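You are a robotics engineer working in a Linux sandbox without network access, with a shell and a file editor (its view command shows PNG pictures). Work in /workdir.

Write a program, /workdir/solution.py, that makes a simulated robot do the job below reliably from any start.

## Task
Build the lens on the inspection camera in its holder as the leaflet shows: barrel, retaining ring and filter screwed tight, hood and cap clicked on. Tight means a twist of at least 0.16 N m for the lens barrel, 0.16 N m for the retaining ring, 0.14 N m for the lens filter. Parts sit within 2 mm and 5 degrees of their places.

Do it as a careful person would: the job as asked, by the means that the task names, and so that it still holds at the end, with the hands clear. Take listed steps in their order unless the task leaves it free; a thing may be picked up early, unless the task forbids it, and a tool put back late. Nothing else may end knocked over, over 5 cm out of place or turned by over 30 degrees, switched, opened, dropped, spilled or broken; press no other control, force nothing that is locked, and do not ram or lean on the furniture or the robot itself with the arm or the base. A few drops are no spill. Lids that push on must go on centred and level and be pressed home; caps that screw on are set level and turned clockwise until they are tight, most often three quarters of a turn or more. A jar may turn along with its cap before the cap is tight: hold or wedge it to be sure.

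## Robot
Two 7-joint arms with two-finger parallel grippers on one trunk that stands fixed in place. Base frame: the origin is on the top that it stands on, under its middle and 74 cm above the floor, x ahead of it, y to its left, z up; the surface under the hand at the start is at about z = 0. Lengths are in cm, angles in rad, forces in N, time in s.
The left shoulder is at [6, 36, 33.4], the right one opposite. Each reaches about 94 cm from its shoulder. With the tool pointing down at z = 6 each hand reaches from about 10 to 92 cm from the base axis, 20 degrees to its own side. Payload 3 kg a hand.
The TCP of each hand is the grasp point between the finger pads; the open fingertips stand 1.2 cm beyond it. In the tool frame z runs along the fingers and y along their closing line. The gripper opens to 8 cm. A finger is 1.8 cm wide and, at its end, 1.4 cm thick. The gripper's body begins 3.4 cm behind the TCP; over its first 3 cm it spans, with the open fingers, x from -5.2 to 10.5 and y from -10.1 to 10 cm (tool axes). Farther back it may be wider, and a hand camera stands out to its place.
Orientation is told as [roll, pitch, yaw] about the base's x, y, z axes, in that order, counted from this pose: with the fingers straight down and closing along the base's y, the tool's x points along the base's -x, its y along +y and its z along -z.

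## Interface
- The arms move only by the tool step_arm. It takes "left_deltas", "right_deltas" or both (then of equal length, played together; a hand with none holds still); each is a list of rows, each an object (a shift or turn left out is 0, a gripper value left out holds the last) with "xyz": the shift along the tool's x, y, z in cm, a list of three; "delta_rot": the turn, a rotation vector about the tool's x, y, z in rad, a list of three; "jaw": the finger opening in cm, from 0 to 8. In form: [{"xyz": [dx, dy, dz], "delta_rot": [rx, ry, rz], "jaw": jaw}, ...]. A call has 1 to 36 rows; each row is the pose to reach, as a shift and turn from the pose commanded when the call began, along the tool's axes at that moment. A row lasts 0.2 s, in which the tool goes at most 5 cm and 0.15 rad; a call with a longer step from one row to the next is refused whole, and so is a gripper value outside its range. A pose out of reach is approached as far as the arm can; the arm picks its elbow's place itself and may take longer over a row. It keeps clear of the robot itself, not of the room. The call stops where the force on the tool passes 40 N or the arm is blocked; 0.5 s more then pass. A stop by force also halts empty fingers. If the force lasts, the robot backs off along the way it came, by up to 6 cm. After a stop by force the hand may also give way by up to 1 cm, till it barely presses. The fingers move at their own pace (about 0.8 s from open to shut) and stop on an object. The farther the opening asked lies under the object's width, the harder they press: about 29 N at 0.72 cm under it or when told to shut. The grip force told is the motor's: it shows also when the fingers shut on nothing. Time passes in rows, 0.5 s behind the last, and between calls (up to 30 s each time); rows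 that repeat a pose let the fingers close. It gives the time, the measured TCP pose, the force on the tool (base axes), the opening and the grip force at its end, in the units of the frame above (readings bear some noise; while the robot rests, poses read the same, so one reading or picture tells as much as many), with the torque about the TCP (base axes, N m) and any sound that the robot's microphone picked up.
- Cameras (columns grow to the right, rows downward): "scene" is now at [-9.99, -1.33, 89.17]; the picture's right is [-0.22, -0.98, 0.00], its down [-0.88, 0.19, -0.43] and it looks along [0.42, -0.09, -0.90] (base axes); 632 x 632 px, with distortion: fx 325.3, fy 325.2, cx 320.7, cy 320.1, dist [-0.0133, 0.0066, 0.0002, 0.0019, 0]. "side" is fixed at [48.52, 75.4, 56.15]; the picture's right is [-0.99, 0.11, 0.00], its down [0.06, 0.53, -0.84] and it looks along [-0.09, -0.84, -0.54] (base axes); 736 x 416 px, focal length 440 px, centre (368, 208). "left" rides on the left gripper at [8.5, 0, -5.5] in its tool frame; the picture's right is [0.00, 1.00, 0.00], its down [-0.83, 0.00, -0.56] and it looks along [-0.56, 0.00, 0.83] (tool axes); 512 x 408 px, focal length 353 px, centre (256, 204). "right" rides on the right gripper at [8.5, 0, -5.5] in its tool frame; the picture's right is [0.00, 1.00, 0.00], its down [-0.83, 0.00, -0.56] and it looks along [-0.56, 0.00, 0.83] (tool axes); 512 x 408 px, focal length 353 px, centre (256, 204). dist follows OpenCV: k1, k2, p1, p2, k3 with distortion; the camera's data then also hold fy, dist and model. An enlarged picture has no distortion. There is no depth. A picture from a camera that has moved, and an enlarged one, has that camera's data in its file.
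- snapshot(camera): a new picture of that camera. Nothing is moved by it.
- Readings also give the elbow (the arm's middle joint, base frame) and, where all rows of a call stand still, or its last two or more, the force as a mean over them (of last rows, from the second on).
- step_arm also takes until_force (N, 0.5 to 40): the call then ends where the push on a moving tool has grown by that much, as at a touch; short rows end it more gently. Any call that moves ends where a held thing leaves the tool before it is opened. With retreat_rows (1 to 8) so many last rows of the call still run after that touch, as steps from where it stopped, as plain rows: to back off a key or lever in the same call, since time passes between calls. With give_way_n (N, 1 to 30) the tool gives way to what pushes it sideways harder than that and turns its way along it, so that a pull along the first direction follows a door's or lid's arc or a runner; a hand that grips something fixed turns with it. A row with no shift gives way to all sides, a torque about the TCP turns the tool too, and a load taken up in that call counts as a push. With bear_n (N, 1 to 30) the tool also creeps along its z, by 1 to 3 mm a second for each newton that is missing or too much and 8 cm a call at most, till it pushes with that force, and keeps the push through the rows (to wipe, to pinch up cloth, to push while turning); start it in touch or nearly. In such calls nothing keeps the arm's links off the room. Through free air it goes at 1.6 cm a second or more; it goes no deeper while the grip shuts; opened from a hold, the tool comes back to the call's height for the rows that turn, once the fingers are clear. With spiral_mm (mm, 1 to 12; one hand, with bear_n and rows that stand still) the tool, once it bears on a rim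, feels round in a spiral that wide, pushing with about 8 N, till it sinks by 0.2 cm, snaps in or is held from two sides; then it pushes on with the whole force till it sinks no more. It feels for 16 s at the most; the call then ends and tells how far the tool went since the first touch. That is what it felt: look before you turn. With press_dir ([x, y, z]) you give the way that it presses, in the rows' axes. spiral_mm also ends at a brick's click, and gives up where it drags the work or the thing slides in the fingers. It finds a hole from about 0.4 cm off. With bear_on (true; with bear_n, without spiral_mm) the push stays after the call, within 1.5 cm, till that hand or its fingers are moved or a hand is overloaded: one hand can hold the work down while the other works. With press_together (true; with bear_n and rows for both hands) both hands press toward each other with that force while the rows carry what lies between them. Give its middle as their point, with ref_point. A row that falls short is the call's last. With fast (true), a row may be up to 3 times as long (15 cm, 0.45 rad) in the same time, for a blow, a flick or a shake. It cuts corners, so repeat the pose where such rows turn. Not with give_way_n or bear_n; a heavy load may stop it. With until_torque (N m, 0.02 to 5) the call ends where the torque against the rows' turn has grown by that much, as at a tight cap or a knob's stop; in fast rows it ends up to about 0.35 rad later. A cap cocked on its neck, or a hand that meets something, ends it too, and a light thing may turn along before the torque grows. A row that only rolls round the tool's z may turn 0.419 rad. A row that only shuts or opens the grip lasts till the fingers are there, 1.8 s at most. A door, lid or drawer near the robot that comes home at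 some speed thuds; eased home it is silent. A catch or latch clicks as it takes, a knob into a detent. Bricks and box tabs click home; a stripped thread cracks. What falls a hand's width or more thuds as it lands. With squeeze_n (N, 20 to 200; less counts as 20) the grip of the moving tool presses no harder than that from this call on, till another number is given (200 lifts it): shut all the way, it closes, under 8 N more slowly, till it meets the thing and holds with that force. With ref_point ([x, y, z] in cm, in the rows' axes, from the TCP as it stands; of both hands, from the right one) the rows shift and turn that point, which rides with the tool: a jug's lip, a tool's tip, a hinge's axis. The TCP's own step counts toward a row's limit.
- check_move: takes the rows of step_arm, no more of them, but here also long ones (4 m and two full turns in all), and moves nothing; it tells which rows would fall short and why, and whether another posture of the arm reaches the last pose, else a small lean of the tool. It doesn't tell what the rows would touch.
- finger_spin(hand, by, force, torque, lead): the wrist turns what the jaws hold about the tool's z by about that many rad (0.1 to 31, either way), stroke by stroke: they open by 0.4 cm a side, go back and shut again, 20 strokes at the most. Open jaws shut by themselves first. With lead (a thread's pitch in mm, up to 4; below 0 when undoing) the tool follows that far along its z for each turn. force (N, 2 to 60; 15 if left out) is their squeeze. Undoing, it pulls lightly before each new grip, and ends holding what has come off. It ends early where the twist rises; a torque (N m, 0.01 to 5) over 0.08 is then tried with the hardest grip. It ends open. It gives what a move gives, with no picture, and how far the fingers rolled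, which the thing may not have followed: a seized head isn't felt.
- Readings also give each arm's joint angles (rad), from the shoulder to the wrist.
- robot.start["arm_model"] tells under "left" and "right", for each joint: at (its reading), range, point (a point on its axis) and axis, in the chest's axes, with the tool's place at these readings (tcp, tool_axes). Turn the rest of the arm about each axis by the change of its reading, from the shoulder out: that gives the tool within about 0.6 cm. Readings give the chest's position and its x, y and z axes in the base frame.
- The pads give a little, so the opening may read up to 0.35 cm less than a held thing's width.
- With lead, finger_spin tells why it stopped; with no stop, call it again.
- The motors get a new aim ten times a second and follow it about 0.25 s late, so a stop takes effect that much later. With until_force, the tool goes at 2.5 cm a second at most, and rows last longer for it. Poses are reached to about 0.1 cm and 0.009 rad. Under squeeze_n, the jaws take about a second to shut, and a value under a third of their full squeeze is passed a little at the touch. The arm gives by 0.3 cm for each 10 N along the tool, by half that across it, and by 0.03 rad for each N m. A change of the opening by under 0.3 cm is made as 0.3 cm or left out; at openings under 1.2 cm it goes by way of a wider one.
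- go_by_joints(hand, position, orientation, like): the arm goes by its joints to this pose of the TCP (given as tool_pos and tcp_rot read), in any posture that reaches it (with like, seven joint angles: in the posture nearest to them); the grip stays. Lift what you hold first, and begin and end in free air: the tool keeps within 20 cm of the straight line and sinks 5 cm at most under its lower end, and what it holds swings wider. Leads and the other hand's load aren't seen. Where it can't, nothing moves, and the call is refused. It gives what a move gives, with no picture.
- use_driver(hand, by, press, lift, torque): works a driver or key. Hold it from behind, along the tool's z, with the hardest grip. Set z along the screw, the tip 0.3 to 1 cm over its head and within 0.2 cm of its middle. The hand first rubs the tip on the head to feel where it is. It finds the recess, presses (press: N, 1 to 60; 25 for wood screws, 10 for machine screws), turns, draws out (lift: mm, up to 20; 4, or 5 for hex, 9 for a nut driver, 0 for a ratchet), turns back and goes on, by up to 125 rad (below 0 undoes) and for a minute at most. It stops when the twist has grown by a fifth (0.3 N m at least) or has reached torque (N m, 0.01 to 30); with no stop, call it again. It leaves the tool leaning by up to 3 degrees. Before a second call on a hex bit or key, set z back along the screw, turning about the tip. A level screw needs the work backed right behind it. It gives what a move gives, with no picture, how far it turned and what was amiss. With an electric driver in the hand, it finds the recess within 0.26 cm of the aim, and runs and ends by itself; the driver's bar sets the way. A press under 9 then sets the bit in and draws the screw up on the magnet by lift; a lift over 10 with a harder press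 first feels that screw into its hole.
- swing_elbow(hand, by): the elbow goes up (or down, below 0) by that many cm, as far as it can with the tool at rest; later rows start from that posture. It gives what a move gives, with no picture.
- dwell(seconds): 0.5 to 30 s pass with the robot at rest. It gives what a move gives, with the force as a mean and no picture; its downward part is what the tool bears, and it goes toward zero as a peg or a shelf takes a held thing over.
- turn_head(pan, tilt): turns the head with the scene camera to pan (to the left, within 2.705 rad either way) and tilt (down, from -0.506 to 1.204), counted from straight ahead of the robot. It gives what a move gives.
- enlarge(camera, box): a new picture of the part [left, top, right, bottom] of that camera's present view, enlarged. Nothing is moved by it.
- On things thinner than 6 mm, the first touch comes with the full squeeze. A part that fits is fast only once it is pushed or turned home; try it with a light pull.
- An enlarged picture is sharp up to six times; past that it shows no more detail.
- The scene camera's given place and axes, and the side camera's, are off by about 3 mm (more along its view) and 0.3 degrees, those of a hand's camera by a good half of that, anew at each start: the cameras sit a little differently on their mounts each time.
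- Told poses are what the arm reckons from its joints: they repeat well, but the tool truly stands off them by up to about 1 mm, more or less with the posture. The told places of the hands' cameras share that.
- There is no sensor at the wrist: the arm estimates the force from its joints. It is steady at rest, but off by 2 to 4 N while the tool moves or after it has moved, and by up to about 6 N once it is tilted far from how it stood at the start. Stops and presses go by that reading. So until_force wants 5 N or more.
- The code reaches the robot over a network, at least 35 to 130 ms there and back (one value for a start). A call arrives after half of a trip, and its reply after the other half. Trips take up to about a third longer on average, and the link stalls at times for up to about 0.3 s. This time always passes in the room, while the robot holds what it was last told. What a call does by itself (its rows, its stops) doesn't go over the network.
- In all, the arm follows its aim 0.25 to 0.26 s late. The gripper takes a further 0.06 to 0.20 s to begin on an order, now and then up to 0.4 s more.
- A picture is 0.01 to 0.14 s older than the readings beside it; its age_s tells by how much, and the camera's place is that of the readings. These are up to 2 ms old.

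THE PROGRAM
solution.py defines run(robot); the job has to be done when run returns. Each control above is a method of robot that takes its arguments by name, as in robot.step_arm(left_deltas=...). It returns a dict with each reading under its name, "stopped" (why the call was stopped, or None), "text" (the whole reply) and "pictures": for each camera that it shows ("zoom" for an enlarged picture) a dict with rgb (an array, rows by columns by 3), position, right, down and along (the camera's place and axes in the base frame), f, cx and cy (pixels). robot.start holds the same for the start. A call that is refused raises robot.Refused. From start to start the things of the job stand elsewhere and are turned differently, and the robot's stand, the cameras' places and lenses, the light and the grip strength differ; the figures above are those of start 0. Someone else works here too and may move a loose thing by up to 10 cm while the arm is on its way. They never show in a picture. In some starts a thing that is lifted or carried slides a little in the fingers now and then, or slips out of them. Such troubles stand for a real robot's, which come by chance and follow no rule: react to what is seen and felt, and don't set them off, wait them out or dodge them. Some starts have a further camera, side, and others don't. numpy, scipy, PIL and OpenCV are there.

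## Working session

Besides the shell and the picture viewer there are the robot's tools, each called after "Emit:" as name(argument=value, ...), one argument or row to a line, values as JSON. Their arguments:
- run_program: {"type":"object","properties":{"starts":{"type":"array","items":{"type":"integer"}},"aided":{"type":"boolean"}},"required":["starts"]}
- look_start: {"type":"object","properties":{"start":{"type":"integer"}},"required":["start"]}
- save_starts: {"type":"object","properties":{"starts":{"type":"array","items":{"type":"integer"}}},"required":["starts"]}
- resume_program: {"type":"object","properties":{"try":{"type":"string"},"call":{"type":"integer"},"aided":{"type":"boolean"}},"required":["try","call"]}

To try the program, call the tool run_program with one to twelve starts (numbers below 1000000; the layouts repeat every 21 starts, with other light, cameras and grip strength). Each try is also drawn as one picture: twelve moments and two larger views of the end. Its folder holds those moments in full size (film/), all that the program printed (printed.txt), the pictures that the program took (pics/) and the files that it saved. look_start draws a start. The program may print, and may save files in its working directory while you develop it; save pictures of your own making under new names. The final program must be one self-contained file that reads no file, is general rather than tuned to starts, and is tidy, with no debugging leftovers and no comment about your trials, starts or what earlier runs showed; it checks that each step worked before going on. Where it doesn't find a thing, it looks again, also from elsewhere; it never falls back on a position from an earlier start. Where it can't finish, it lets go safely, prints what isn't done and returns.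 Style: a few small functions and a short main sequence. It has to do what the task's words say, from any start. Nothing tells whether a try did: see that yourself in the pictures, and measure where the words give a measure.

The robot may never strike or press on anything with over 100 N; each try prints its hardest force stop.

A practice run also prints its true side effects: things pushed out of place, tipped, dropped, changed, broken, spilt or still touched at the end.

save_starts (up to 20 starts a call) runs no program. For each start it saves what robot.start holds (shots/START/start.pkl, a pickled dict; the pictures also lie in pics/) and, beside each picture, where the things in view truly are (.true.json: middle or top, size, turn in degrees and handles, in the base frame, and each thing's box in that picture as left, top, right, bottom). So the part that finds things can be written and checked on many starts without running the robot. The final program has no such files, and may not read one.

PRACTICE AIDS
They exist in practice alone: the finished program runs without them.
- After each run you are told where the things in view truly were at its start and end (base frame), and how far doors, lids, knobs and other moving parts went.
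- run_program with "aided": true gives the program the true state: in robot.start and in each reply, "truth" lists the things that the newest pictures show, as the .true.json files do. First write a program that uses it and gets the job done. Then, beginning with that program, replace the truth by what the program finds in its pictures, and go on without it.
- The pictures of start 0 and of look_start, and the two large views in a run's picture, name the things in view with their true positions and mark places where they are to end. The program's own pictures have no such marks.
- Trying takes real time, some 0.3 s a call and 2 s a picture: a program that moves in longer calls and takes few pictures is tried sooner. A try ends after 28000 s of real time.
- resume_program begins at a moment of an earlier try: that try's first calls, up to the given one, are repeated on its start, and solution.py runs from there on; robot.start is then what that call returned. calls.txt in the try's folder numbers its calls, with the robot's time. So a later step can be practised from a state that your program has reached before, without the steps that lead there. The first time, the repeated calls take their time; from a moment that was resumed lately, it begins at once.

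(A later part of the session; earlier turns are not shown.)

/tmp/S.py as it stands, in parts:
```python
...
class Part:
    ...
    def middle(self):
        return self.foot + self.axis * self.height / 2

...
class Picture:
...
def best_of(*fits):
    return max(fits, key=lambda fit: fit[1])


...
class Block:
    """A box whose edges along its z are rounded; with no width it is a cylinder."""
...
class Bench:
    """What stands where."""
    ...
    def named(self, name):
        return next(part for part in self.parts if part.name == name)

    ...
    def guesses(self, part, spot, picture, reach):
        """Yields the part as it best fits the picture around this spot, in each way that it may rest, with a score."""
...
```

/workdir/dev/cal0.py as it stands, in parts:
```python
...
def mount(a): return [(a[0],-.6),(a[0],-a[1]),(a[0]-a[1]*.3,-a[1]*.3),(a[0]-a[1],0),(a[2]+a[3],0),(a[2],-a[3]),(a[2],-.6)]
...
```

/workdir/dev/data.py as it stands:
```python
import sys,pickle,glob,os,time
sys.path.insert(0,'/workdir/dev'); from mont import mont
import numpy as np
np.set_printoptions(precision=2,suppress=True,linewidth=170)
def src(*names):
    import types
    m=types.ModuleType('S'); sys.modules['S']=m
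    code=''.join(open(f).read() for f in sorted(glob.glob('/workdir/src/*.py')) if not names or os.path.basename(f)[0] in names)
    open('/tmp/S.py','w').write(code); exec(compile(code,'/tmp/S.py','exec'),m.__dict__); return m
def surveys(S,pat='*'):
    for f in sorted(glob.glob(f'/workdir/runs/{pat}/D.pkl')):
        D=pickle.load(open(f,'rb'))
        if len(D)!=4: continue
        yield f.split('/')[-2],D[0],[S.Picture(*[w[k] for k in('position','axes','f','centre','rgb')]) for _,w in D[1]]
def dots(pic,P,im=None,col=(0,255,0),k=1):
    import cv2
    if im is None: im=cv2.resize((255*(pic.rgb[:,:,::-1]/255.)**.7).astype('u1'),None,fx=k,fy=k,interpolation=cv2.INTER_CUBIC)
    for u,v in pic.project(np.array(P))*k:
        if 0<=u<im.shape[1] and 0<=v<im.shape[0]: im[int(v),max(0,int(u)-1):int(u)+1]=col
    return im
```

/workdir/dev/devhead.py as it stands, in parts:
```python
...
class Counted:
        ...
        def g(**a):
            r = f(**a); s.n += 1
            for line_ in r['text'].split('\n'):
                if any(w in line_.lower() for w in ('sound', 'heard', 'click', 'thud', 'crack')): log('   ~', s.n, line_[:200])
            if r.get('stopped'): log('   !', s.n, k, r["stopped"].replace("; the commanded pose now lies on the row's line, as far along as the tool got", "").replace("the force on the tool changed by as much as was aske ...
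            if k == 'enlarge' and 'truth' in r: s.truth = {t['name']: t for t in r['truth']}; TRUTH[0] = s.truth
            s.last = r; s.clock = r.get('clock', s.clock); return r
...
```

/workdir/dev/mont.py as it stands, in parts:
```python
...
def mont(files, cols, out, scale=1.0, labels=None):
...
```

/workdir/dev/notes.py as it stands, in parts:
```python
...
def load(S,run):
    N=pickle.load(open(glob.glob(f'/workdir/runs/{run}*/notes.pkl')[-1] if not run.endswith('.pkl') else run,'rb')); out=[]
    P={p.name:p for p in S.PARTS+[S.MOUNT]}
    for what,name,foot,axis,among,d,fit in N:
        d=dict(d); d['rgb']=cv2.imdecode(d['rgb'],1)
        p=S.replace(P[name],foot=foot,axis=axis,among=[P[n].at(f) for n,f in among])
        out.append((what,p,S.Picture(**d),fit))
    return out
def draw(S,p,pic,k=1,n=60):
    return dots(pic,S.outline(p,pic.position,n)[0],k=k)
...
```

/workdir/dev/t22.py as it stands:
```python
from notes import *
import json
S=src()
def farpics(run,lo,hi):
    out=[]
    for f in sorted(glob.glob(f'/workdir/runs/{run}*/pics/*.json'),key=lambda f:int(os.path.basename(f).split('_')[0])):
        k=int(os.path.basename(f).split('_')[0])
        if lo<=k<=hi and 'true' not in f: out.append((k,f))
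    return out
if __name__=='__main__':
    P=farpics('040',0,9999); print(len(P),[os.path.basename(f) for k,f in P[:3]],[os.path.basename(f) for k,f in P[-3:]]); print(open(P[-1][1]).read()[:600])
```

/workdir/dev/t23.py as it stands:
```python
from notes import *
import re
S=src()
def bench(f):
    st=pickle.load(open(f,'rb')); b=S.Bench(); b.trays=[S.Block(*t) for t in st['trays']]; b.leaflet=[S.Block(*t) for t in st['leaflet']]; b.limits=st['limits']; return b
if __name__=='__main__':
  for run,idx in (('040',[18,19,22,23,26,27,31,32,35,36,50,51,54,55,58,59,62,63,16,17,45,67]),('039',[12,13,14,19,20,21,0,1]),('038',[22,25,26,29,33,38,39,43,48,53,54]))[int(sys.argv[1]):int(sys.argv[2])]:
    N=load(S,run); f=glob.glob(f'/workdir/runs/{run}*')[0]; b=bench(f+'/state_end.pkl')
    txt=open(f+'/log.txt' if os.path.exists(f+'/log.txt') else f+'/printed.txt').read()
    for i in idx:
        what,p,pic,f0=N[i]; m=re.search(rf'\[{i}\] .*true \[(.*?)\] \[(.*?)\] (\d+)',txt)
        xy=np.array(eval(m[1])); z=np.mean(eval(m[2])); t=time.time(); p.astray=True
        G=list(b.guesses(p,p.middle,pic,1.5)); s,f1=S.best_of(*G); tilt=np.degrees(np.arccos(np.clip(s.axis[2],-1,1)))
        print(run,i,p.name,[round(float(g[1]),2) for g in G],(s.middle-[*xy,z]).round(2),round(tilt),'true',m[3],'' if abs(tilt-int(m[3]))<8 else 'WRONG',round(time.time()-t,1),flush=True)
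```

```bash
cd /workdir && cut -c1-260 runs/041_start23/log.txt | grep -v "^  \[[0-9]*\] mount" | sed -n '45,260p'; cat dev/notes.py
```

```text
  [29] top short spacer 0.62 [ 0.12 -0.07 -0.  ] | true [30.9, 7.1] [5.8, 7.0] 0 seen [30.88  7.15] 5.8
   ! 308 step_arm stopped in row 6 (left hand): touch
  lowered [0.01 0.04 0.05] True [-0.3  0.   1.6] gap 3.28
  [30] seat second lens cell 0.76 [ 0.04 -0.03  0.01] [ 0.37 -0.18] aside 0.05 | true [30.8, 7.2] [6.6, 8.2] 0 seen [30.81  7.19] 6.61
STATE 3 call 311 clock 316.9
take aperture stop left twist -0.06 z [ 0.  0. -1.] jaw 4.8 awkward 0.0 [36.03 32.5   2.6 ]
  [31] inspect aperture stop 0.54 [0.21 0.16 0.  ] [0. 0. 1.] | true [36.3, 32.6] [0.8, 2.1] 0 seen [36.24 32.67] 0.8
  [32] inspect aperture stop 0.52 [ 0.02 -0.01  0.  ] [0. 0. 1.] | true [36.3, 32.6] [0.8, 2.1] 0 seen [36.26 32.65] 0.8
  down [-0.08  0.01 -0.09]
  gap 3.32 23.2
  refused [47.02 17.05  8.56] [ 0.24  0.26  0.33  2.58  1.18  0.02 -1.17]
  [33] held aperture stop 0.63 [0.01 0.02 0.03] [-0.26 -0.63  0.  ] | free 0.7 [-0.03  0.02  0.06] [ 0.3  -0.71  0.  ] gap 3.32 | true [34.1, 3.4] [9.6, 11.0] 0 seen [34.04  3.41] 9.65
  [34] top second lens cell 0.76 [ 0.04 -0.02 -0.  ] | true [30.8, 7.2] [6.6, 8.2] 0 seen [30.81  7.2 ] 6.6
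  lowered [ 0.01  0.   -0.02] False [-0.4 -0.1  3.9] gap 3.32
  [35] seat aperture stop 0.71 [ 0.07 -0.06 -0.03] [-0.2   0.65] aside 0.03 | true [30.8, 7.2] [7.8, 9.1] 0 seen [30.83  7.17] 7.77
STATE 4 call 342 clock 354.6
take third lens cell left twist 0.46 z [ 0.  0. -1.] jaw 4.8 awkward 0.0 [29.36 51.53  1.8 ]
  [36] inspect third lens cell 0.69 [0.14 0.26 0.  ] [0. 0. 1.] | true [29.5, 51.7] [0.0, 1.4] 0 seen [29.5  51.78] 0.0
  [37] inspect third lens cell 0.72 [ 0.01 -0.03  0.  ] [0. 0. 1.] | true [29.5, 51.7] [0.0, 1.4] 0 seen [29.51 51.75] 0.0
  down [-0.01  0.04  0.02]
  gap 3.3 24.4
  refused [51.13 29.41 12.12] [-0.07  0.14  0.3   2.61  1.17  0.17 -0.87]
  [38] held third lens cell 0.74 [-0.07 -0.04 -0.03] [-0.03  0.5   0.  ] | free 0.79 [-0.03 -0.04 -0.05] [-0.37  0.48  0.  ] gap 3.3 | true [34.0, 3.4] [10.5, 11.9] 0 seen [33.97  3.42] 10.52
  [39] top aperture stop 0.53 [ 0.04 -0.05 -0.  ] | true [30.8, 7.2] [7.8, 9.1] 0 seen [30.81  7.17] 7.8
   ! 369 step_arm stopped in row 6 (left hand): touch
  lowered [ 0.   -0.06  0.03] True [ 0.9 -0.4  1. ] gap 3.3
  [40] seat third lens cell 0.78 [ 0.02 -0.   -0.03] [-0.57  0.86] aside 0.03 | true [30.8, 7.2] [8.7, 10.1] 0 seen [30.78  7.23] 8.67
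STATE 5 call 372 clock 390.5
take long spacer left twist 0.01 z [ 0.  0. -1.] jaw 4.8 awkward 0.0 [50.29 35.57  1.8 ]
  [41] inspect long spacer 0.69 [0.3  0.21 0.  ] [0. 0. 1.] | true [50.6, 35.7] [0.0, 1.8] 0 seen [50.59 35.78] 0.0
  [42] inspect long spacer 0.66 [ 0.03 -0.01  0.  ] [0. 0. 1.] | true [50.6, 35.7] [0.0, 1.8] 0 seen [50.62 35.76] 0.0
  down [ 0.01 -0.   -0.01]
  gap 3.34 24.3
   ! 389 go_by_joints stopped (left hand): the held thing left the tool; the commanded pose is now the measured one
TROUBLE 389 the left arm was stopped: stopped (left hand): the held thing left the tool; the commanded pose is now the measured one
located 43 [] [('long spacer', array([36.06, 37.85,  2.5 ]), array([-0.07,  1.  ,  0.  ]), np.float64(0.66))]
take long spacer left twist -1.56 z [ 0.03 -0.5  -0.87] jaw 4.8 awkward 2.13 [36.06 37.83  2.5 ]
  [43] inspect long spacer 0.02 [0.02 0.02 0.  ] [-0.09  1.   -0.  ] | true [47.8, 20.9] [0.0, 1.8] 0 seen [36.06 37.88] 2.5
TROUBLE 491 the long spacer is not as it was
located 36 [] [('long spacer', array([47.87, 20.92,  0.9 ]), array([0., 0., 1.]), np.float64(0.62))]
take long spacer left twist 0.35 z [ 0.17  0.   -0.98] jaw 4.8 awkward 3.35 [47.87 20.92  1.79]
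  [44] inspect long spacer 0.66 [-0.06  0.01  0.  ] [0. 0. 1.] | true [47.8, 20.9] [0.0, 1.8] 0 seen [47.81 20.93] 0.0
  [45] inspect long spacer 0.7 [-0.01 -0.03  0.  ] [0. 0. 1.] | true [47.8, 20.9] [0.0, 1.8] 0 seen [47.8 20.9] 0.0
  down [-0.06  0.02 -0.06]
  gap 3.3 23.6
  [46] held long spacer 0.72 [ 0.08  0.02 -0.05] [-0.17  0.    0.03] | free 0.74 [ 0.1   0.02 -0.07] [-0.25 -0.01  0.04] gap 3.3 | true [47.9, 20.9] [2.5, 4.3] 0 seen [47.73 20.94] 2.57
  [47] held long spacer 0.71 [-0.02 -0.03 -0.  ] [ 0.02 -0.07 -0.  ] | free 0.73 [-0.02 -0.03  0.  ] [ 0.03 -0.06 -0.01] gap 3.3 | true [50.0, 32.0] [1.9, 3.7] 0 seen [49.91 32.03] 1.92
put down -0.0 [ 0.17 -0.02 -0.98] [49.99 32.01  1.68] axis [0. 0. 1.] fall 0
   ! 601 step_arm stopped in row 8 (left hand): touch
  set [-0.03  0.02  0.05]
take long spacer left twist 1.49 z [ 0.  0. -1.] jaw 4.8 awkward 0.0 [50.  32.   1.8]
  [48] inspect long spacer 0.66 [0.09 0.07 0.  ] [0. 0. 1.] | true [50.1, 32.0] [0.0, 1.8] 0 seen [50.09 32.07] 0.0
  [49] inspect long spacer 0.56 [-0.03 -0.    0.  ] [0. 0. 1.] | true [50.1, 32.0] [0.0, 1.8] 0 seen [50.06 32.07] 0.0
  down [-0.02  0.04  0.03]
  gap 3.26 24.9
  [50] held long spacer 0.64 [ 0.01  0.03 -0.  ] [-0.12 -0.11 -0.  ] | free 0.68 [ 0.04  0.03 -0.02] [-0.31 -0.39  0.  ] gap 3.23 | true [35.4, 5.6] [11.5, 13.3] 0 seen [35.34  5.61] 11.5
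  [51] top third lens cell 0.77 [ 0.02  0.04 -0.  ] | true [30.8, 7.2] [8.7, 10.1] 0 seen [30.78  7.26] 8.7
   ! 628 step_arm stopped in row 6 (left hand): touch
  lowered [ 0.   -0.03  0.02] True [ 0.8 -0.5  1.7] gap 3.23
  [52] seat long spacer 0.65 [0.07 0.3  0.01] [ 0.25 -0.06] aside 0.31 | true [30.9, 7.5] [9.7, 11.5] 0 seen [30.84  7.53] 9.71
  [53] seat long spacer 0.73 [-0.    0.27  0.02] [ 0.72 -0.15] aside 0.26 | true [30.9, 7.5] [9.7, 11.5] 0 seen [30.77  7.49] 9.72
STATE 6 call 633 clock 975.8
take front lens cell left twist 0.01 z [ 0.  0. -1.] jaw 4.8 awkward 0.0 [30.01 31.63  2.6 ]
  [54] inspect front lens cell 0.72 [-0.04  0.03  0.  ] [0. 0. 1.] | true [30.0, 31.6] [0.8, 2.4] 0 seen [29.97 31.66] 0.8
  [55] inspect front lens cell 0.68 [ 0.05 -0.03  0.  ] [0. 0. 1.] | true [30.0, 31.6] [0.8, 2.4] 0 seen [30.01 31.63] 0.8
  down [-0.01  0.   -0.04]
  gap 3.28 23.9
  refused [40.87 19.56 10.3 ] [ 0.16  0.06  0.4   2.79  1.07  0.14 -0.96]
  [56] held front lens cell 0.71 [ 0.05  0.04 -0.03] [ 1.33 -0.19  0.02] | free 0.75 [ 0.3   0.08 -0.2 ] [-1.07  0.06  0.01] gap 3.28 | true [34.0, 3.5] [13.0, 14.6] 0 seen [34.    3.46] 12.95
  [57] top long spacer 0.63 [ 0.09  0.26 -0.  ] | true [30.9, 7.5] [9.7, 11.5] 0 seen [30.85  7.48] 9.7
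   ! 662 step_arm stopped in row 6 (left hand): touch
  lowered [ 0.07 -0.03  0.05] True [-0.4 -0.4  1.8] gap 3.28
  [58] seat front lens cell 0.74 [ 0.02  0.13 -0.04] [0.41 0.15] aside 0.14 | true [30.8, 7.3] [11.1, 12.7] 0 seen [30.79  7.35] 11.06
STATE 7 call 665 clock 1013.4
take lens barrel right twist -1.02 z [ 0.31  0.04 -0.95] jaw 6.18 awkward 9.38 [39.89 -8.53  3.56]
  [59] inspect lens barrel 0.6 [0.16 0.   0.05] [ 0.29  0.95 -0.06] | true [40.6, -7.0] [0.5, 5.6] 93 seen [40.6  -6.97] 3.27
  [60] inspect lens barrel 0.67 [ 0.01 -0.02  0.  ] [ 0.29  0.96 -0.06] | true [40.6, -7.0] [0.5, 5.6] 93 seen [40.59 -6.98] 3.27
  down [-0.01  0.   -0.06]
  gap 4.0 22.5
  [61] held lens barrel 0.08 [-0.09  0.01  0.05] [-0.1  -0.12 -0.49] | free 0.23 [ 0.5  -0.19 -2.87] [13.14 -0.9  26.28] gap 4.0 | true [39.9, -7.0] [2.5, 8.4] 92 seen [39.93 -6.7 ] 6.04
  [62] held lens barrel 0.04 [ 0.01 -0.01  0.01] [-0.1   0.57 -0.1 ] | free 0.28 [0.09 0.15 2.14] [-11.19   1.27 -19.2 ] gap 4.0 | true [36.0, -13.6] [0.6, 10.2] 141 seen [ 35.93 -13.96] 10.94
put down 0.0 [-0.76 -0.56 -0.33] [ 36.14 -13.91   6.11] axis [-0. -0. -1.] fall 0
   ! 689 step_arm stopped in row 3 (right hand): the arm was blocked (hand on something outside); the commanded pose is now the measured one
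TROUBLE 689 the right hand did not arrive: stopped in row 3 (right hand): the arm was blocked (hand on something outside); the commanded pose is now the measured one
  [63] held lens barrel 0.31 [-0.02  0.01 -0.02] [0.17 0.16 0.5 ] | free 0.36 [-0.43  0.01  1.27] [ -3.     0.46 -14.74] gap 4.0 | true [36.4, -13.7] [3.5, 13.1] 157 seen [ 36.17 -13.85] 12.88
  [64] held lens barrel 0.29 [-0.06  0.01  0.02] [0.04 0.21 0.11] | free 0.34 [-0.45  0.02  1.27] [ -3.18  -0.93 -15.28] gap 4.0 | true [34.4, -17.8] [1.6, 8.7] 76 seen [ 33.97 -18.02] 5.23
put down 0.0 [ 0.25  0.16 -0.96] [ 32.95 -18.74   3.27] axis [ 0.84  0.55 -0.04] fall 0
   ! 702 step_arm stopped in row 2 (right hand): touch
  set [-0.03  0.04  0.95]
TROUBLE 702 something is in the way of the lens barrel
  [65] held lens barrel 0.3 [-0.02  0.06  0.03] [-0.08 -0.17 -0.21] | free 0.34 [-0.37  0.05  1.21] [ -3.19  -1.31 -15.04] gap 4.0 | true [34.4, -17.8] [3.4, 10.4] 76 seen [ 33.97 -18.01] 6.91
  [66] held lens barrel 0.28 [-0.   -0.03  0.01] [0.04 0.14 0.1 ] | free 0.35 [-0.33 -0.07  1.16] [ -3.09   0.49 -14.54] gap 4.0 | true [32.3, -21.7] [1.7, 8.7] 76 seen [ 31.97 -22.07] 5.25
put down -0.55 [ 0.15  0.25 -0.96] [ 31.37 -23.14   3.32] axis [ 0.52  0.86 -0.04] fall 0
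   ! 714 step_arm stopped in row 3 (right hand): touch
  set [ 0.06 -0.    0.89]
TROUBLE 714 something is in the way of the lens barrel
  [67] held lens barrel 0.27 [-0.27 -0.    0.01] [0.01 0.2  0.01] | free 0.34 [-0.31 -0.05  1.12] [ -3.05   0.39 -13.8 ] gap 4.0 | true [32.2, -21.7] [3.4, 10.4] 76 seen [ 32.09 -21.8 ] 7.06
  [68] held lens barrel 0.32 [-0.04 -0.01  0.05] [-0.09 -0.03 -1.05] | free 0.34 [-0.02 -0.    0.03] [-0.1  -0.17 -1.15] gap 4.0 | true [36.0, -12.1] [2.6, 7.9] 91 seen [ 36.02 -11.96] 5.23
put down -0.0 [ 0.02  0.02 -1.  ] [ 34.65 -13.12   3.74] axis [ 0.77  0.64 -0.04] fall 0
   ! 726 step_arm stopped in row 8 (right hand): touch
  set [ 0.03  0.03 -0.09]
take lens barrel left twist -1.47 z [-0.38 -0.32 -0.87] jaw 6.18 awkward 2.4 [ 37.61 -10.66   2.95]
  [69] inspect lens barrel 0.58 [-0.11 -0.27  0.04] [ 0.78  0.63 -0.05] | true [36.0, -12.3] [0.0, 6.0] 93 seen [ 35.92 -12.31] 3.26
  [70] inspect lens barrel 0.58 [ 0.04  0.01 -0.01] [ 0.77  0.63 -0.05] | true [36.0, -12.3] [0.0, 6.0] 93 seen [ 35.95 -12.29] 3.26
  down [-0.01  0.02 -0.08]
  gap 3.96 24.6
  [71] held lens barrel 0.58 [0.04 0.05 0.11] [-0.35 -0.   -0.68] | free 0.58 [0.04 0.05 0.11] [-0.35 -0.   -0.68] gap 3.96 | true [36.0, -12.3] [2.5, 8.5] 92 seen [ 35.87 -12.31] 5.66
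  [72] held lens barrel 0.61 [-0.04 -0.04  0.04] [0.08 0.06 0.15] | free 0.61 [-0.04 -0.04  0.04] [0.08 0.06 0.16] gap 3.96 | true [36.0, -12.0] [2.9, 11.2] 0 seen [ 35.96 -11.92] 2.79
put down -2.09 [ 0.89  0.03 -0.46] [ 35.98 -11.99   7.08] axis [-0. -0.  1.] fall 0
  set [-0.01  0.   -0.17]
take lens barrel left twist -1.08 z [ 0.  0. -1.] jaw 6.18 awkward 0.0 [ 36. -12.   8.]
  [73] inspect lens barrel 0.31 [-0.01 -0.01  0.  ] [0. 0. 1.] | true [36.1, -12.0] [0.8, 9.0] 0 seen [ 35.99 -12.01] 0.8
  [74] inspect lens barrel 0.35 [0.03 0.02 0.  ] [0. 0. 1.] | true [36.1, -12.0] [0.8, 9.0] 0 seen [ 36.02 -11.99] 0.8
  down [ 0.    0.04 -0.02]
  gap 3.94 23.6
  [75] held lens barrel 0.53 [-0.06  0.07  0.01] [ 0.11 -0.13  0.  ] | free 0.54 [-0.06  0.07 -0.02] [ 0.33 -0.17  0.  ] gap 3.94 | true [29.1, 2.5] [14.1, 22.3] 0 seen [29.03  2.44] 14.11
  [76] top front lens cell 0.59 [ 0.02  0.17 -0.  ] | true [30.8, 7.3] [11.1, 12.7] 0 seen [30.78  7.39] 11.1
   ! 782 step_arm stopped in row 21 (left hand): touch
  lowered [0.03 0.   0.36] True [ 1.7 -2.5  1.6] gap 3.94
  [77] seat lens barrel 0.66 [-0.   -0.05 -0.02] [0.04 0.03] aside 0.03 | true [30.8, 7.2] [4.7, 12.9] 0 seen [30.76  7.17] 4.68
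  spin 13.0 6 [ 0.03 -0.13 -0.18] [-0.9 -1.9]
   ! 789 finger_spin the twist at the wrist rose to the torque asked for
  spin 11.96 7 [ 0.05 -0.07 -0.18] [0.  0.3]
STATE 8 call 789 clock 1316.9
take iris ring left twist -0.14 z [ 0.  0. -1.] jaw 6.2 awkward 0.0 [ 14.03 -20.82   1.9 ]
  [78] inspect iris ring 0.6 [ 0.04 -0.02  0.  ] [0. 0. 1.] | true [14.1, -20.8] [0.0, 1.4] 0 seen [ 14.07 -20.83] 0.0
  [79] inspect iris ring 0.59 [0.01 0.01 0.  ] [0. 0. 1.] | true [14.1, -20.8] [0.0, 1.4] 0 seen [ 14.08 -20.82] 0.0
  down [ 0.02 -0.05  0.02]
  gap 4.62 22.6
  [80] held iris ring 0.36 [-0.06 -0.03  0.01] [2.03 0.06 0.03] | free 0.56 [-0.22 -0.09  0.17] [2.24 0.79 0.04] gap 4.62 | true [34.0, 3.5] [14.1, 15.6] 0 seen [34.01  3.46] 14.16
  [81] top lens barrel 0.61 [ 0.04 -0.01 -0.  ] | true [30.8, 7.2] [4.4, 12.6] 0 seen [30.79  7.21] 4.4
   ! 811 step_arm stopped in row 8 (left hand): touch
  lowered [-0.02 -0.02  6.93] True [-0.2 -1.1  0.5] gap 4.62
   ! 812 step_arm stopped in row 8 (left hand): touch
  lowered [-0.04 -0.03  6.41] True [-0.1 -0.5  1.6] gap 4.62
  lowered [ 0.04 -0.02  2.37] False [ 0.8 -2.7  2.7] gap 4.6
  [82] seat iris ring 0.41 [-0.03 -0.07  0.03] [-0.15  1.24] aside 0.07 | true [30.8, 7.2] [5.3, 6.7] 0 seen [30.73  7.17] 5.33
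STATE 9 call 816 clock 1352.4
take scale ring right twist -0.67 z [ 0.  0. -1.] jaw 6.1 awkward 0.0 [ 35.96 -29.89   2.5 ]
  [83] inspect scale ring 0.62 [0.02 0.01 0.  ] [0. 0. 1.] | true [36.0, -29.9] [0.8, 2.0] 0 seen [ 35.98 -29.88] 0.8
  [84] inspect scale ring 0.46 [0.03 0.07 0.  ] [0. 0. 1.] | true [36.0, -29.9] [0.8, 2.0] 0 seen [ 36.01 -29.8 ] 0.8
  down [ 0.03 -0.05  0.04]
  gap 4.64 23.1
  refused [ 45.9  -23.87   8.88] [ 0.02  0.23  0.47  2.62  1.54 -0.08 -1.92]
  [85] held scale ring 0.64 [ 0.1  -0.02 -0.02] [1.38 0.06 0.02] | free 0.66 [ 0.1  -0.02 -0.03] [1.36 0.02 0.02] gap 4.64 | true [33.2, 11.5] [14.2, 15.4] 0 seen [33.14 11.45] 14.21
  [86] top lens barrel 0.68 [ 0.02 -0.01 -0.  ] | true [30.8, 7.2] [4.4, 12.6] 0 seen [30.77  7.21] 4.4
  lowered [-0.02 -0.01  1.25] False [-2.6 -0.5 -1.2] gap 4.64
  [87] seat scale ring 0.48 [-0.04 -0.03  0.07] [-1.42 -1.3 ] aside 0.03 | true [30.7, 7.2] [6.7, 7.9] 0 seen [30.71  7.17] 6.77
STATE 10 call 849 clock 1400.5
take focus ring right twist 0.06 z [ 0.  0. -1.] jaw 6.22 awkward 0.0 [30.11 -3.57  3.8 ]
  [88] inspect focus ring 0.53 [-0.05 -0.02  0.  ] [0. 0. 1.] | true [30.1, -3.6] [0.8, 4.4] 0 seen [30.06 -3.59] 0.8
  [89] inspect focus ring 0.53 [ 0.   -0.01  0.  ] [0. 0. 1.] | true [30.1, -3.6] [0.8, 4.4] 0 seen [30.06 -3.61] 0.8
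  down [ 0.01 -0.02 -0.02]
  gap 4.64 24.5
  [90] held focus ring 0.6 [-0.   -0.03 -0.03] [1.09 0.06 0.01] | free 0.62 [ 0.03 -0.03 -0.1 ] [1.68 0.54 0.02] gap 4.64 | true [33.3, 11.5] [14.2, 17.8] 0 seen [33.25 11.51] 14.22
  [91] top lens barrel 0.63 [ 0.03  0.01 -0.  ] | true [30.8, 7.2] [4.4, 12.6] 0 seen [30.78  7.22] 4.4
   ! 874 step_arm stopped in row 35 (right hand): touch
  lowered [0.02 0.05 0.11] True [-0.4 -1.2 -0.9] gap 4.64
  [92] seat focus ring 0.65 [-0.02  0.05  0.04] [-0.98 -1.82] aside 0.05 | true [30.8, 7.2] [7.9, 11.5] 0 seen [30.7  7.2] 7.94
STATE 11 call 877 clock 1437.0
take retaining ring right twist 0.85 z [ 0.  0. -1.] jaw 6.18 awkward 0.0 [ 27.3  -11.84   2.5 ]
  [93] inspect retaining ring 0.49 [-0.11 -0.15  0.  ] [0. 0. 1.] | true [27.2, -12.0] [0.8, 2.8] 0 seen [ 27.19 -11.99] 0.8
  [94] inspect retaining ring 0.44 [-0.02 -0.01  0.  ] [0. 0. 1.] | true [27.2, -12.0] [0.8, 2.8] 0 seen [ 27.17 -12.  ] 0.8
  down [ 0.01  0.03 -0.02]
  gap 4.66 21.7
  [95] held retaining ring 0.49 [-0.13  0.    0.04] [ 2.11 -0.05  0.04] | free 0.51 [-0.16 -0.    0.07] [ 2.06 -0.03  0.04] gap 4.64 | true [33.2, 11.6] [14.2, 16.2] 0 seen [33.22 11.62] 14.18
  [96] top lens barrel 0.6 [-0.01  0.02 -0.  ] | true [30.8, 7.2] [4.4, 12.6] 0 seen [30.76  7.23] 4.4
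   ! 903 step_arm stopped in row 10 (right hand): touch
  lowered [0.02 0.06 0.3 ] True [-2.  -1.5 -1.1] gap 4.62
  [97] seat retaining ring 0.57 [ 0.01  0.   -0.03] [-0.37 -0.85] aside 0.03 | true [30.8, 7.2] [12.0, 14.0] 0 seen [30.76  7.19] 11.97
  spin 13.0 6 [ 0.01 -0.1  -0.23] [ 0.9 -0.3]
   ! 910 finger_spin the twist at the wrist rose to the torque asked for
  spin 11.89 6 [-0.01 -0.02 -0.22] [ 0.  -0.4]
STATE 12 call 910 clock 1591.0
take lens filter left twist 0.44 z [ 0.  0. -1.] jaw 6.18 awkward 0.0 [19.86  6.36  1.45]
  [98] inspect lens filter 0.69 [-0.    0.16  0.  ] [0. 0. 1.] | true [19.9, 6.5] [0.0, 1.4] 0 seen [19.86  6.52] 0.0
  [99] inspect lens filter 0.64 [0.02 0.01 0.  ] [0. 0. 1.] | true [19.9, 6.5] [0.0, 1.4] 0 seen [19.88  6.53] 0.0
  down [-0.01  0.   -0.04]
  gap 4.62 23.5
  [100] held lens filter 0.76 [ 0.04 -0.03  0.02] [-0.83  0.18  0.  ] | free 0.76 [ 0.03 -0.03  0.03] [-0.78  0.11  0.  ] gap 4.62 | true [34.0, 3.5] [15.1, 16.5] 0 seen [34.   3.5] 15.11
  [101] top retaining ring 0.64 [ 0.02  0.01 -0.  ] | true [30.8, 7.2] [11.7, 13.7] 0 seen [30.79  7.23] 11.7
   ! 939 step_arm stopped in row 6 (left hand): touch
  lowered [-0.01 -0.03  0.21] True [ 0.4 -0.4  3.2] gap 4.62
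  [102] seat lens filter 0.77 [ 0.01  0.02 -0.08] [ 0.54 -0.72] aside 0.07 | true [30.8, 7.2] [13.3, 14.7] 0 seen [30.78  7.23] 13.36
  spin 13.0 6 [ 0.02 -0.05 -0.14] [-0.3  0.2]
   ! 946 finger_spin the twist at the wrist rose to the torque asked for
  spin 6.0 6 [-0.01  0.03 -0.23] [-0.2 -0.3]
STATE 13 call 946 clock 1728.6
take lens hood right twist 0.4 z [ 0.  0. -1.] jaw 6.8 awkward 0.0 [ 26.55 -31.29   3.4 ]
  [103] inspect lens hood 0.58 [0.02 0.   0.  ] [0. 0. 1.] | true [26.6, -31.3] [0.8, 3.4] 0 seen [ 26.57 -31.29] 0.8
  [104] inspect lens hood 0.62 [ 0.04 -0.    0.  ] [0. 0. 1.] | true [26.6, -31.3] [0.8, 3.4] 0 seen [ 26.61 -31.29] 0.8
  down [ 0.01  0.02 -0.04]
  gap 5.3 24.3
  refused [ 45.   -15.18  11.55] [-0.1   0.19  0.72  2.57  1.7   0.03 -1.34]
  [105] held lens hood 0.61 [-0.06  0.02  0.02] [0.56 0.09 0.  ] | free 0.66 [-0.04  0.02 -0.05] [ 1.19 -0.13  0.01] gap 5.28 | true [33.2, 11.5] [16.0, 18.6] 0 seen [33.19 11.53] 16.01
  [106] top lens filter 0.73 [ 0.01 -0.   -0.  ] | true [30.8, 7.2] [13.1, 14.5] 0 seen [30.77  7.2 ] 13.14
   ! 977 step_arm stopped in row 7 (right hand): touch
  lowered [0.01 0.07 0.12] True [-2.2  0.8  0.4] gap 5.28
  [107] seat lens hood 0.73 [ 0.03  0.04 -0.04] [-0.09 -0.21] aside 0.01 | true [30.8, 7.2] [14.2, 16.8] 0 seen [30.79  7.24] 14.16
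   ~ 984 heard: snap
   ! 984 step_arm stopped in row 25 (right hand): touch
  press [0.01 0.06 0.07] [-1.3 -1.1  1.6] True
STATE 14 call 985 clock 1780.6
take dust cap left twist 0.14 z [-0.15  0.09 -0.98] jaw 6.78 awkward 3.35 [40.97  8.46  1.89]
  [108] inspect dust cap 0.76 [-0.06 -0.01  0.  ] [0. 0. 1.] | true [40.9, 8.4] [0.0, 1.3] 0 seen [40.91  8.45] 0.0
  [109] inspect dust cap 0.83 [0.01 0.01 0.  ] [0. 0. 1.] | true [40.9, 8.4] [0.0, 1.3] 0 seen [40.92  8.46] 0.0
  down [-0.07 -0.03  0.01]
  gap 5.19 24.1
  [110] held dust cap 0.71 [-0.05  0.06  0.04] [-0.44 -0.54 -0.07] | free 0.72 [-0.06  0.06  0.05] [-0.26 -0.53 -0.04] gap 5.19 | true [40.9, 8.4] [2.5, 3.8] 0 seen [40.92  8.44] 2.49
  [111] held dust cap 0.67 [ 0.03 -0.03  0.04] [0.29 0.45 0.05] | free 0.7 [-0.03 -0.03  0.09] [1.03 0.56 0.18] gap 5.19 | true [33.9, -9.9] [2.8, 4.2] 1 seen [33.88 -9.96] 2.79
put down 0.0 [-0.09  0.14 -0.99] [33.96 -9.96  2.74] axis [ 0. -0.  1.] fall 0
  set [ 0.02  0.02 -0.09]
take dust cap right twist 0.05 z [ 0.  0. -1.] jaw 6.78 awkward 0.0 [ 34.  -10.    2.7]
  [112] inspect dust cap 0.6 [-0.02 -0.01  0.  ] [0. 0. 1.] | true [34.0, -10.0] [0.8, 2.1] 0 seen [ 33.98 -10.01] 0.8
  [113] inspect dust cap 0.55 [0.   0.01 0.  ] [0. 0. 1.] | true [34.0, -10.0] [0.8, 2.1] 0 seen [ 33.98 -10.  ] 0.8
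  down [ 0.04 -0.03 -0.01]
# usage: notes.py run idx... -> out/n.png
from data import *
import cv2
def load(S,run):
    N=pickle.load(open(glob.glob(f'/workdir/runs/{run}*/notes.pkl')[-1] if not run.endswith('.pkl') else run,'rb')); out=[]
    P={p.name:p for p in S.PARTS+[S.MOUNT]}
    for what,name,foot,axis,among,d,fit in N:
        d=dict(d); d['rgb']=cv2.imdecode(d['rgb'],1)
        p=S.replace(P[name],foot=foot,axis=axis,among=[P[n].at(f) for n,f in among])
        out.append((what,p,S.Picture(**d),fit))
    return out
def draw(S,p,pic,k=1,n=60):
    return dots(pic,S.outline(p,pic.position,n)[0],k=k)
if __name__=='__main__':
    S=src(); N=load(S,sys.argv[1]); sc=float(os.environ.get('SC',1)); cols=int(os.environ.get('COLS',3))
    I=[int(i) for i in sys.argv[2:]] or range(len(N))
    mont([draw(S,N[i][1],N[i][2]) if not os.environ.get('RAW') else dots(N[i][2],[N[i][1].top]) for i in I],cols,'/workdir/out/n.png',sc,[f'{i} {N[i][0]} {N[i][1].name} {N[i][3]:.2f}' for i in I])
```

```bash
cd /workdir && tail -22 runs/041_start23/log.txt | cut -c1-220; ls runs/041_start21/pics | wc -l; ls runs/041_start21/pics | sed -n '100,130p'; cat dev/data.py dev/t24.py; df -h /workdir | tail -1
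```

```text
  [109] inspect dust cap 0.83 [0.01 0.01 0.  ] [0. 0. 1.] | true [40.9, 8.4] [0.0, 1.3] 0 seen [40.92  8.46] 0.0
  down [-0.07 -0.03  0.01]
  gap 5.19 24.1
  [110] held dust cap 0.71 [-0.05  0.06  0.04] [-0.44 -0.54 -0.07] | free 0.72 [-0.06  0.06  0.05] [-0.26 -0.53 -0.04] gap 5.19 | true [40.9, 8.4] [2.5, 3.8] 0 seen [40.92  8.44] 2.49
  [111] held dust cap 0.67 [ 0.03 -0.03  0.04] [0.29 0.45 0.05] | free 0.7 [-0.03 -0.03  0.09] [1.03 0.56 0.18] gap 5.19 | true [33.9, -9.9] [2.8, 4.2] 1 seen [33.88 -9.96] 2.79
put down 0.0 [-0.09  0.14 -0.99] [33.96 -9.96  2.74] axis [ 0. -0.  1.] fall 0
  set [ 0.02  0.02 -0.09]
take dust cap right twist 0.05 z [ 0.  0. -1.] jaw 6.78 awkward 0.0 [ 34.  -10.    2.7]
  [112] inspect dust cap 0.6 [-0.02 -0.01  0.  ] [0. 0. 1.] | true [34.0, -10.0] [0.8, 2.1] 0 seen [ 33.98 -10.01] 0.8
  [113] inspect dust cap 0.55 [0.   0.01 0.  ] [0. 0. 1.] | true [34.0, -10.0] [0.8, 2.1] 0 seen [ 33.98 -10.  ] 0.8
  down [ 0.04 -0.03 -0.01]
  gap 5.17 22.3
  [114] held dust cap 0.42 [-0.02  0.08  0.01] [-2.32 -1.96  0.08] | free 0.61 [-0.09 -0.    0.17] [ 0.05 -0.01 -0.  ] gap 5.15 | true [33.3, 11.5] [18.0, 19.3] 0 seen [33.2  11.59] 18.17
  [115] top lens hood 0.71 [ 0.03  0.02 -0.  ] | true [30.8, 7.2] [14.1, 16.7] 0 seen [30.79  7.22] 14.05
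   ! 1039 step_arm stopped in row 6 (right hand): touch
  lowered [0.04 0.   0.19] True [-1.7  0.5  0.4] gap 5.15
  [116] seat dust cap 0.92 [ 0.01 -0.01  0.  ] [-0.08 -0.23] aside 0.02 | true [30.8, 7.2] [16.4, 17.7] 0 seen [30.77  7.2 ] 16.32
   ~ 1046 heard: snap
   ! 1046 step_arm stopped in row 25 (right hand): touch
  press [-0.02  0.07  0.12] [-1.3 -0.4  1.6] True
STATE 15 call 1047 clock 1852.8
STATE end call 1047 clock 1852.8
1200
1007_zoom.png
100_right.json
100_right.png
1011_right.json
1011_right.png
1012_zoom.json
1012_zoom.png
1013_zoom.json
1013_zoom.png
1014_zoom.json
1014_zoom.png
1015_zoom.json
1015_zoom.png
101_zoom.json
101_zoom.png
1021_left.json
1021_left.png
1022_zoom.json
1022_zoom.png
1026_left.json
1026_left.png
1027_zoom.json
1027_zoom.png
1028_zoom.json
1028_zoom.png
1029_zoom.json
1029_zoom.png
102_zoom.json
102_zoom.png
1032_left.json
1032_left.png
import sys,pickle,glob,os,time
sys.path.insert(0,'/workdir/dev'); from mont import mont
import numpy as np
np.set_printoptions(precision=2,suppress=True,linewidth=170)
def src(*names):
    import types
    m=types.ModuleType('S'); sys.modules['S']=m
    code=''.join(open(f).read() for f in sorted(glob.glob('/workdir/src/*.py')) if not names or os.path.basename(f)[0] in names)
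    open('/tmp/S.py','w').write(code); exec(compile(code,'/tmp/S.py','exec'),m.__dict__); return m
def surveys(S,pat='*'):
    for f in sorted(glob.glob(f'/workdir/runs/{pat}/D.pkl')):
        D=pickle.load(open(f,'rb'))
        if len(D)!=4: continue
        yield f.split('/')[-2],D[0],[S.Picture(*[w[k] for k in('position','axes','f','centre','rgb')]) for _,w in D[1]]
def dots(pic,P,im=None,col=(0,255,0),k=1):
    import cv2
    if im is None: im=cv2.resize((255*(pic.rgb[:,:,::-1]/255.)**.7).astype('u1'),None,fx=k,fy=k,interpolation=cv2.INTER_CUBIC)
    for u,v in pic.project(np.array(P))*k:
        if 0<=u<im.shape[1] and 0<=v<im.shape[0]: im[int(v),max(0,int(u)-1):int(u)+1]=col
    return im
from t23 import *
from t22 import farpics
import json, cv2
b=bench('/workdir/runs/040_start0/state_end.pkl')
T={'rear lens cell':(49.5,32.2,.7),'short spacer':(33.7,14.3,2.5),'third lens cell':(20.6,11,1.6),'retaining ring':(40,7.2,2.3),'lens filter':(54.2,-55.8,2.4),'lens hood':(34.7,-26.5,2.1),'dust cap':(31.8,4.1,1.5),'lens barrel':(36.2,-45.8,3)}
ims=[];lab=[]
for k,f in farpics('040',495,600):
    d=json.load(open(f))
    if 'zoom' not in f or d['position'][2]<30: continue
    pic=S.Picture(np.array(d['position']),np.stack([d['right'],d['down'],d['along']],1),d['f'],(d['cx'],d['cy']),cv2.imread(f[:-4]+'png')[...,::-1].copy())
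    ray=pic.axes@[(256-d['cx'])/d['f'],(204-d['cy'])/d['f'],1]; spot=pic.position+ray*(1.5-pic.position[2])/ray[2]
    for n,c in T.items():
        if S.apart(c,spot)<4:
            p=b.named(n); p.astray=True; G=list(b.guesses(p,spot,pic,4)); s,f1=S.best_of(*G)
            print(k,n,[round(float(g[1]),2) for g in G],(s.middle-c).round(2),s.axis.round(2),flush=True); ims.append(draw(S,s,pic)[52:356,104:408]); lab.append(f'{k} {n}')
mont(ims,5,'/workdir/out/n.png',1,lab)
/dev/vda        252G  4.1G   78G   5% /
```

View /workdir/runs/041_start23/film.png

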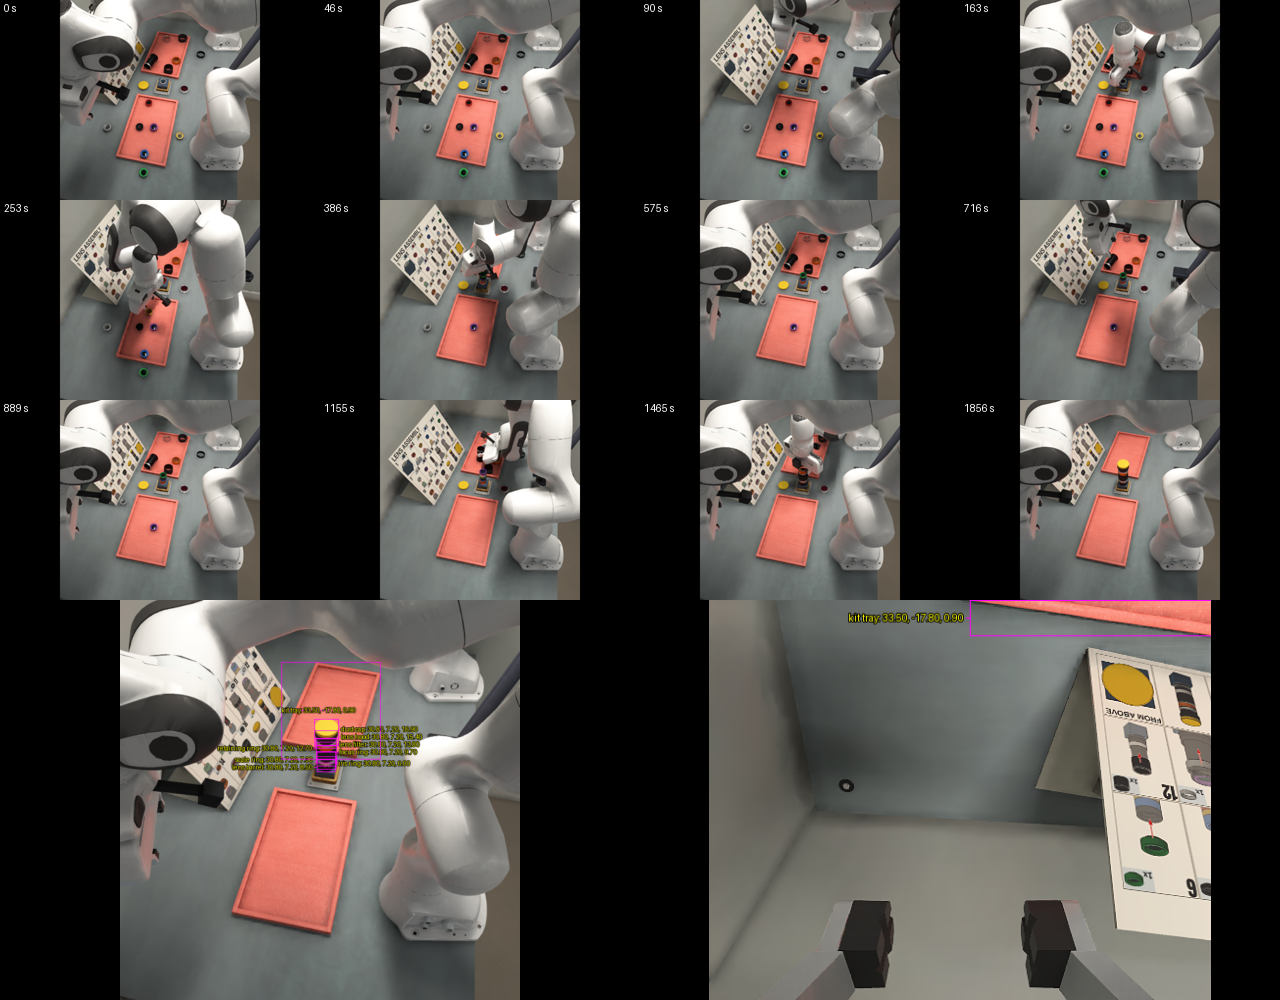

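```bash
cd /workdir && cat dev/t22.py | head -30; cat dev/t23.py | head -20; cat > dev/far.py <<'E'
from notes import *
import json, cv2, re
S=src()
def bench(f):
    st=pickle.load(open(f,'rb')); b=S.Bench()
    for p,(f_,a) in zip(b.parts,st['parts']): p.foot,p.axis=f_,a
    b.mount.foot,b.mount.axis,b.mount.patch=st['mount'],S.UP,None; b.built=b.parts[:st['built']]; b.trays=[S.Block(*t) for t in st['trays']]; b.leaflet=[S.Block(*t) for t in st['leaflet']]; b.limits=st['limits']
    return b
def zooms(run,a,z):
    out=[]
    for f in glob.glob(f'/workdir/runs/{run}*/pics/*_zoom.json'):
        k=int(os.path.basename(f).split('_')[0])
        if a<=k<=z:
            d=json.load(open(f))
            if d['position'][2]<30: continue
            pic=S.Picture(np.array(d['position']),np.stack([d['right'],d['down'],d['along']],1),d['f'],(d['cx'],d['cy']),cv2.imread(f[:-4]+'png')[...,::-1].copy())
            ray=pic.axes@[(256-d['cx'])/d['f'],(204-d['cy'])/d['f'],1]; spot=pic.position+ray*(1.5-pic.position[2])/ray[2]
            out.append((k,pic,spot))
    return sorted(out,key=lambda o:o[0])
E
cat > dev/t25.py <<'E'
from far import *
b=bench('/workdir/runs/041_start21/state_9.pkl'); p=b.named('scale ring'); p.astray=True
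print(b.limits)
Z=zooms('041_start21',893,1000); print(len(Z)); R=[]
for k,pic,spot in Z:
    t=time.time(); G=list(b.guesses(p,spot,pic,4)); s,f=S.best_of(*G)
    print(k,spot.round(1),[round(float(g[1]),2) for g in G],s.middle.round(1),s.axis.round(2),round(time.time()-t,1),flush=True); R.append((f,draw(S,s,pic),f'{k} {f:.2f}'))
R.sort(key=lambda r:-r[0])
mont([r[1] for r in R[:12]],4,'/workdir/out/n.png',.7,[r[2] for r in R[:12]])
E
python3 dev/t25.py
```

```text
from notes import *
import json
S=src()
def farpics(run,lo,hi):
    out=[]
    for f in sorted(glob.glob(f'/workdir/runs/{run}*/pics/*.json'),key=lambda f:int(os.path.basename(f).split('_')[0])):
        k=int(os.path.basename(f).split('_')[0])
        if lo<=k<=hi and 'true' not in f: out.append((k,f))
    return out
if __name__=='__main__':
    P=farpics('040',0,9999); print(len(P),[os.path.basename(f) for k,f in P[:3]],[os.path.basename(f) for k,f in P[-3:]]); print(open(P[-1][1]).read()[:600])
from notes import *
import re
S=src()
def bench(f):
    st=pickle.load(open(f,'rb')); b=S.Bench(); b.trays=[S.Block(*t) for t in st['trays']]; b.leaflet=[S.Block(*t) for t in st['leaflet']]; b.limits=st['limits']; return b
if __name__=='__main__':
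  for run,idx in (('040',[18,19,22,23,26,27,31,32,35,36,50,51,54,55,58,59,62,63,16,17,45,67]),('039',[12,13,14,19,20,21,0,1]),('038',[22,25,26,29,33,38,39,43,48,53,54]))[int(sys.argv[1]):int(sys.argv[2])]:
    N=load(S,run); f=glob.glob(f'/workdir/runs/{run}*')[0]; b=bench(f+'/state_end.pkl')
    txt=open(f+'/log.txt' if os.path.exists(f+'/log.txt') else f+'/printed.txt').read()
    for i in idx:
        what,p,pic,f0=N[i]; m=re.search(rf'\[{i}\] .*true \[(.*?)\] \[(.*?)\] (\d+)',txt)
        xy=np.array(eval(m[1])); z=np.mean(eval(m[2])); t=time.time(); p.astray=True
        G=list(b.guesses(p,p.middle,pic,1.5)); s,f1=S.best_of(*G); tilt=np.degrees(np.arccos(np.clip(s.axis[2],-1,1)))
        print(run,i,p.name,[round(float(g[1]),2) for g in G],(s.middle-[*xy,z]).round(2),round(tilt),'true',m[3],'' if abs(tilt-int(m[3]))<8 else 'WRONG',round(time.time()-t,1),flush=True)
[-72.65  46.15]
20
968 [ 40.9 -22.6   1.5] [0.0, 0.0, 0.0, 0.41] [ 39.3 -24.    3.1] [-0.38  0.38  0.84] 4.4
969 [41.  -4.5  1.5] [0.0, 0.0, 0.0, 0.44] [39.1 -6.1  2.4] [-0.    0.99  0.15] 4.9
970 [36.5  5.   1.5] [0.0, 0.0, 0.0, 0.0] [36.5  5.   1.4] [0. 0. 1.] 4.1
974 [ 31.3 -14.2   1.5] [0.04, 0.78, 0.04, 0.06] [ 27.5 -12.9   2.3] [ 1.  0. -0.] 4.0
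975 [ 31.5 -12.6   1.5] [0.05, 0.78, 0.04, 0.06] [ 27.5 -12.9   2.3] [ 1. -0.  0.] 3.8
976 [ 25.6 -20.8   1.5] [0.0, 0.24, 0.0, 0.61] [ 29.9 -16.7   3. ] [-0.    0.98 -0.18] 4.8
977 [40.9 -4.5  1.5] [0.0, 0.0, 0.0, 0.48] [38.8 -6.3  2.4] [-0.    0.99  0.15] 4.7
978 [25.6 -4.   1.5] [0.13, 0.05, 0.13, 0.48] [24.6 -6.1  2.4] [-0.    0.99  0.15] 4.8
982 [ 17.9 -22.2   1.5] [0.0, 0.26, 0.0, 0.0] [ 21.7 -21.9   2.3] [0.98 0.2  0.  ] 3.5
983 [ 22.7 -20.4   1.5] [0.2, 0.22, 0.19, 0.34] [ 18.7 -21.1   3.6] [0.35 0.46 0.81] 4.7
984 [23.2 -4.1  1.5] [0.02, 0.05, 0.02, 0.48] [24.8 -6.3  3.2] [-0.    0.99  0.15] 4.6
985 [8.7 0.2 1.5] [0.0, 0.0, 0.0, 0.0] [8.7 0.2 0.6] [0. 0. 1.] 4.6
989 [ 28.5 -17.1   1.5] [0.0, 0.72, 0.0, 0.61] [ 27.4 -13.1   2.3] [ 1.  0. -0.] 4.7
990 [ 23.  -51.4   1.5] [0.0, 0.0, 0.0, 0.21] [ 25.4 -52.1   3.8] [-0.06 -0.74  0.67] 4.9
991 [ 34.6 -35.9   1.5] [0.05, 0.29, 0.05, 0.49] [ 35.8 -37.5   3.1] [ 0.07  1.   -0.07] 5.0
993 [ 34.6 -31.8   1.5] [0.03, 0.34, 0.04, 0.36] [ 39.4 -27.7   3.3] [-0.66  0.75 -0.05] 4.6
997 [ 49.2 -39.1   1.5] [0.0, 0.64, 0.0, 0.0] [ 52.6 -40.3   2.3] [ 0.15  0.99 -0.  ] 3.4
998 [ 40.9 -52.3   1.5] [0.0, 0.18, 0.0, 0.25] [ 38.5 -52.4   3.1] [ 0.04 -0.7   0.72] 4.5
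999 [ 31.3 -48.    1.5] [0.45, 0.0, 0.43, 0.42] [ 31.8 -47.5   1.4] [0. 0. 1.] 4.8
1000 [ 25.5 -49.4   1.5] [0.0, 0.0, 0.0, 0.23] [ 25.4 -52.6   3.2] [-0.12 -0.8   0.59] 4.5
```

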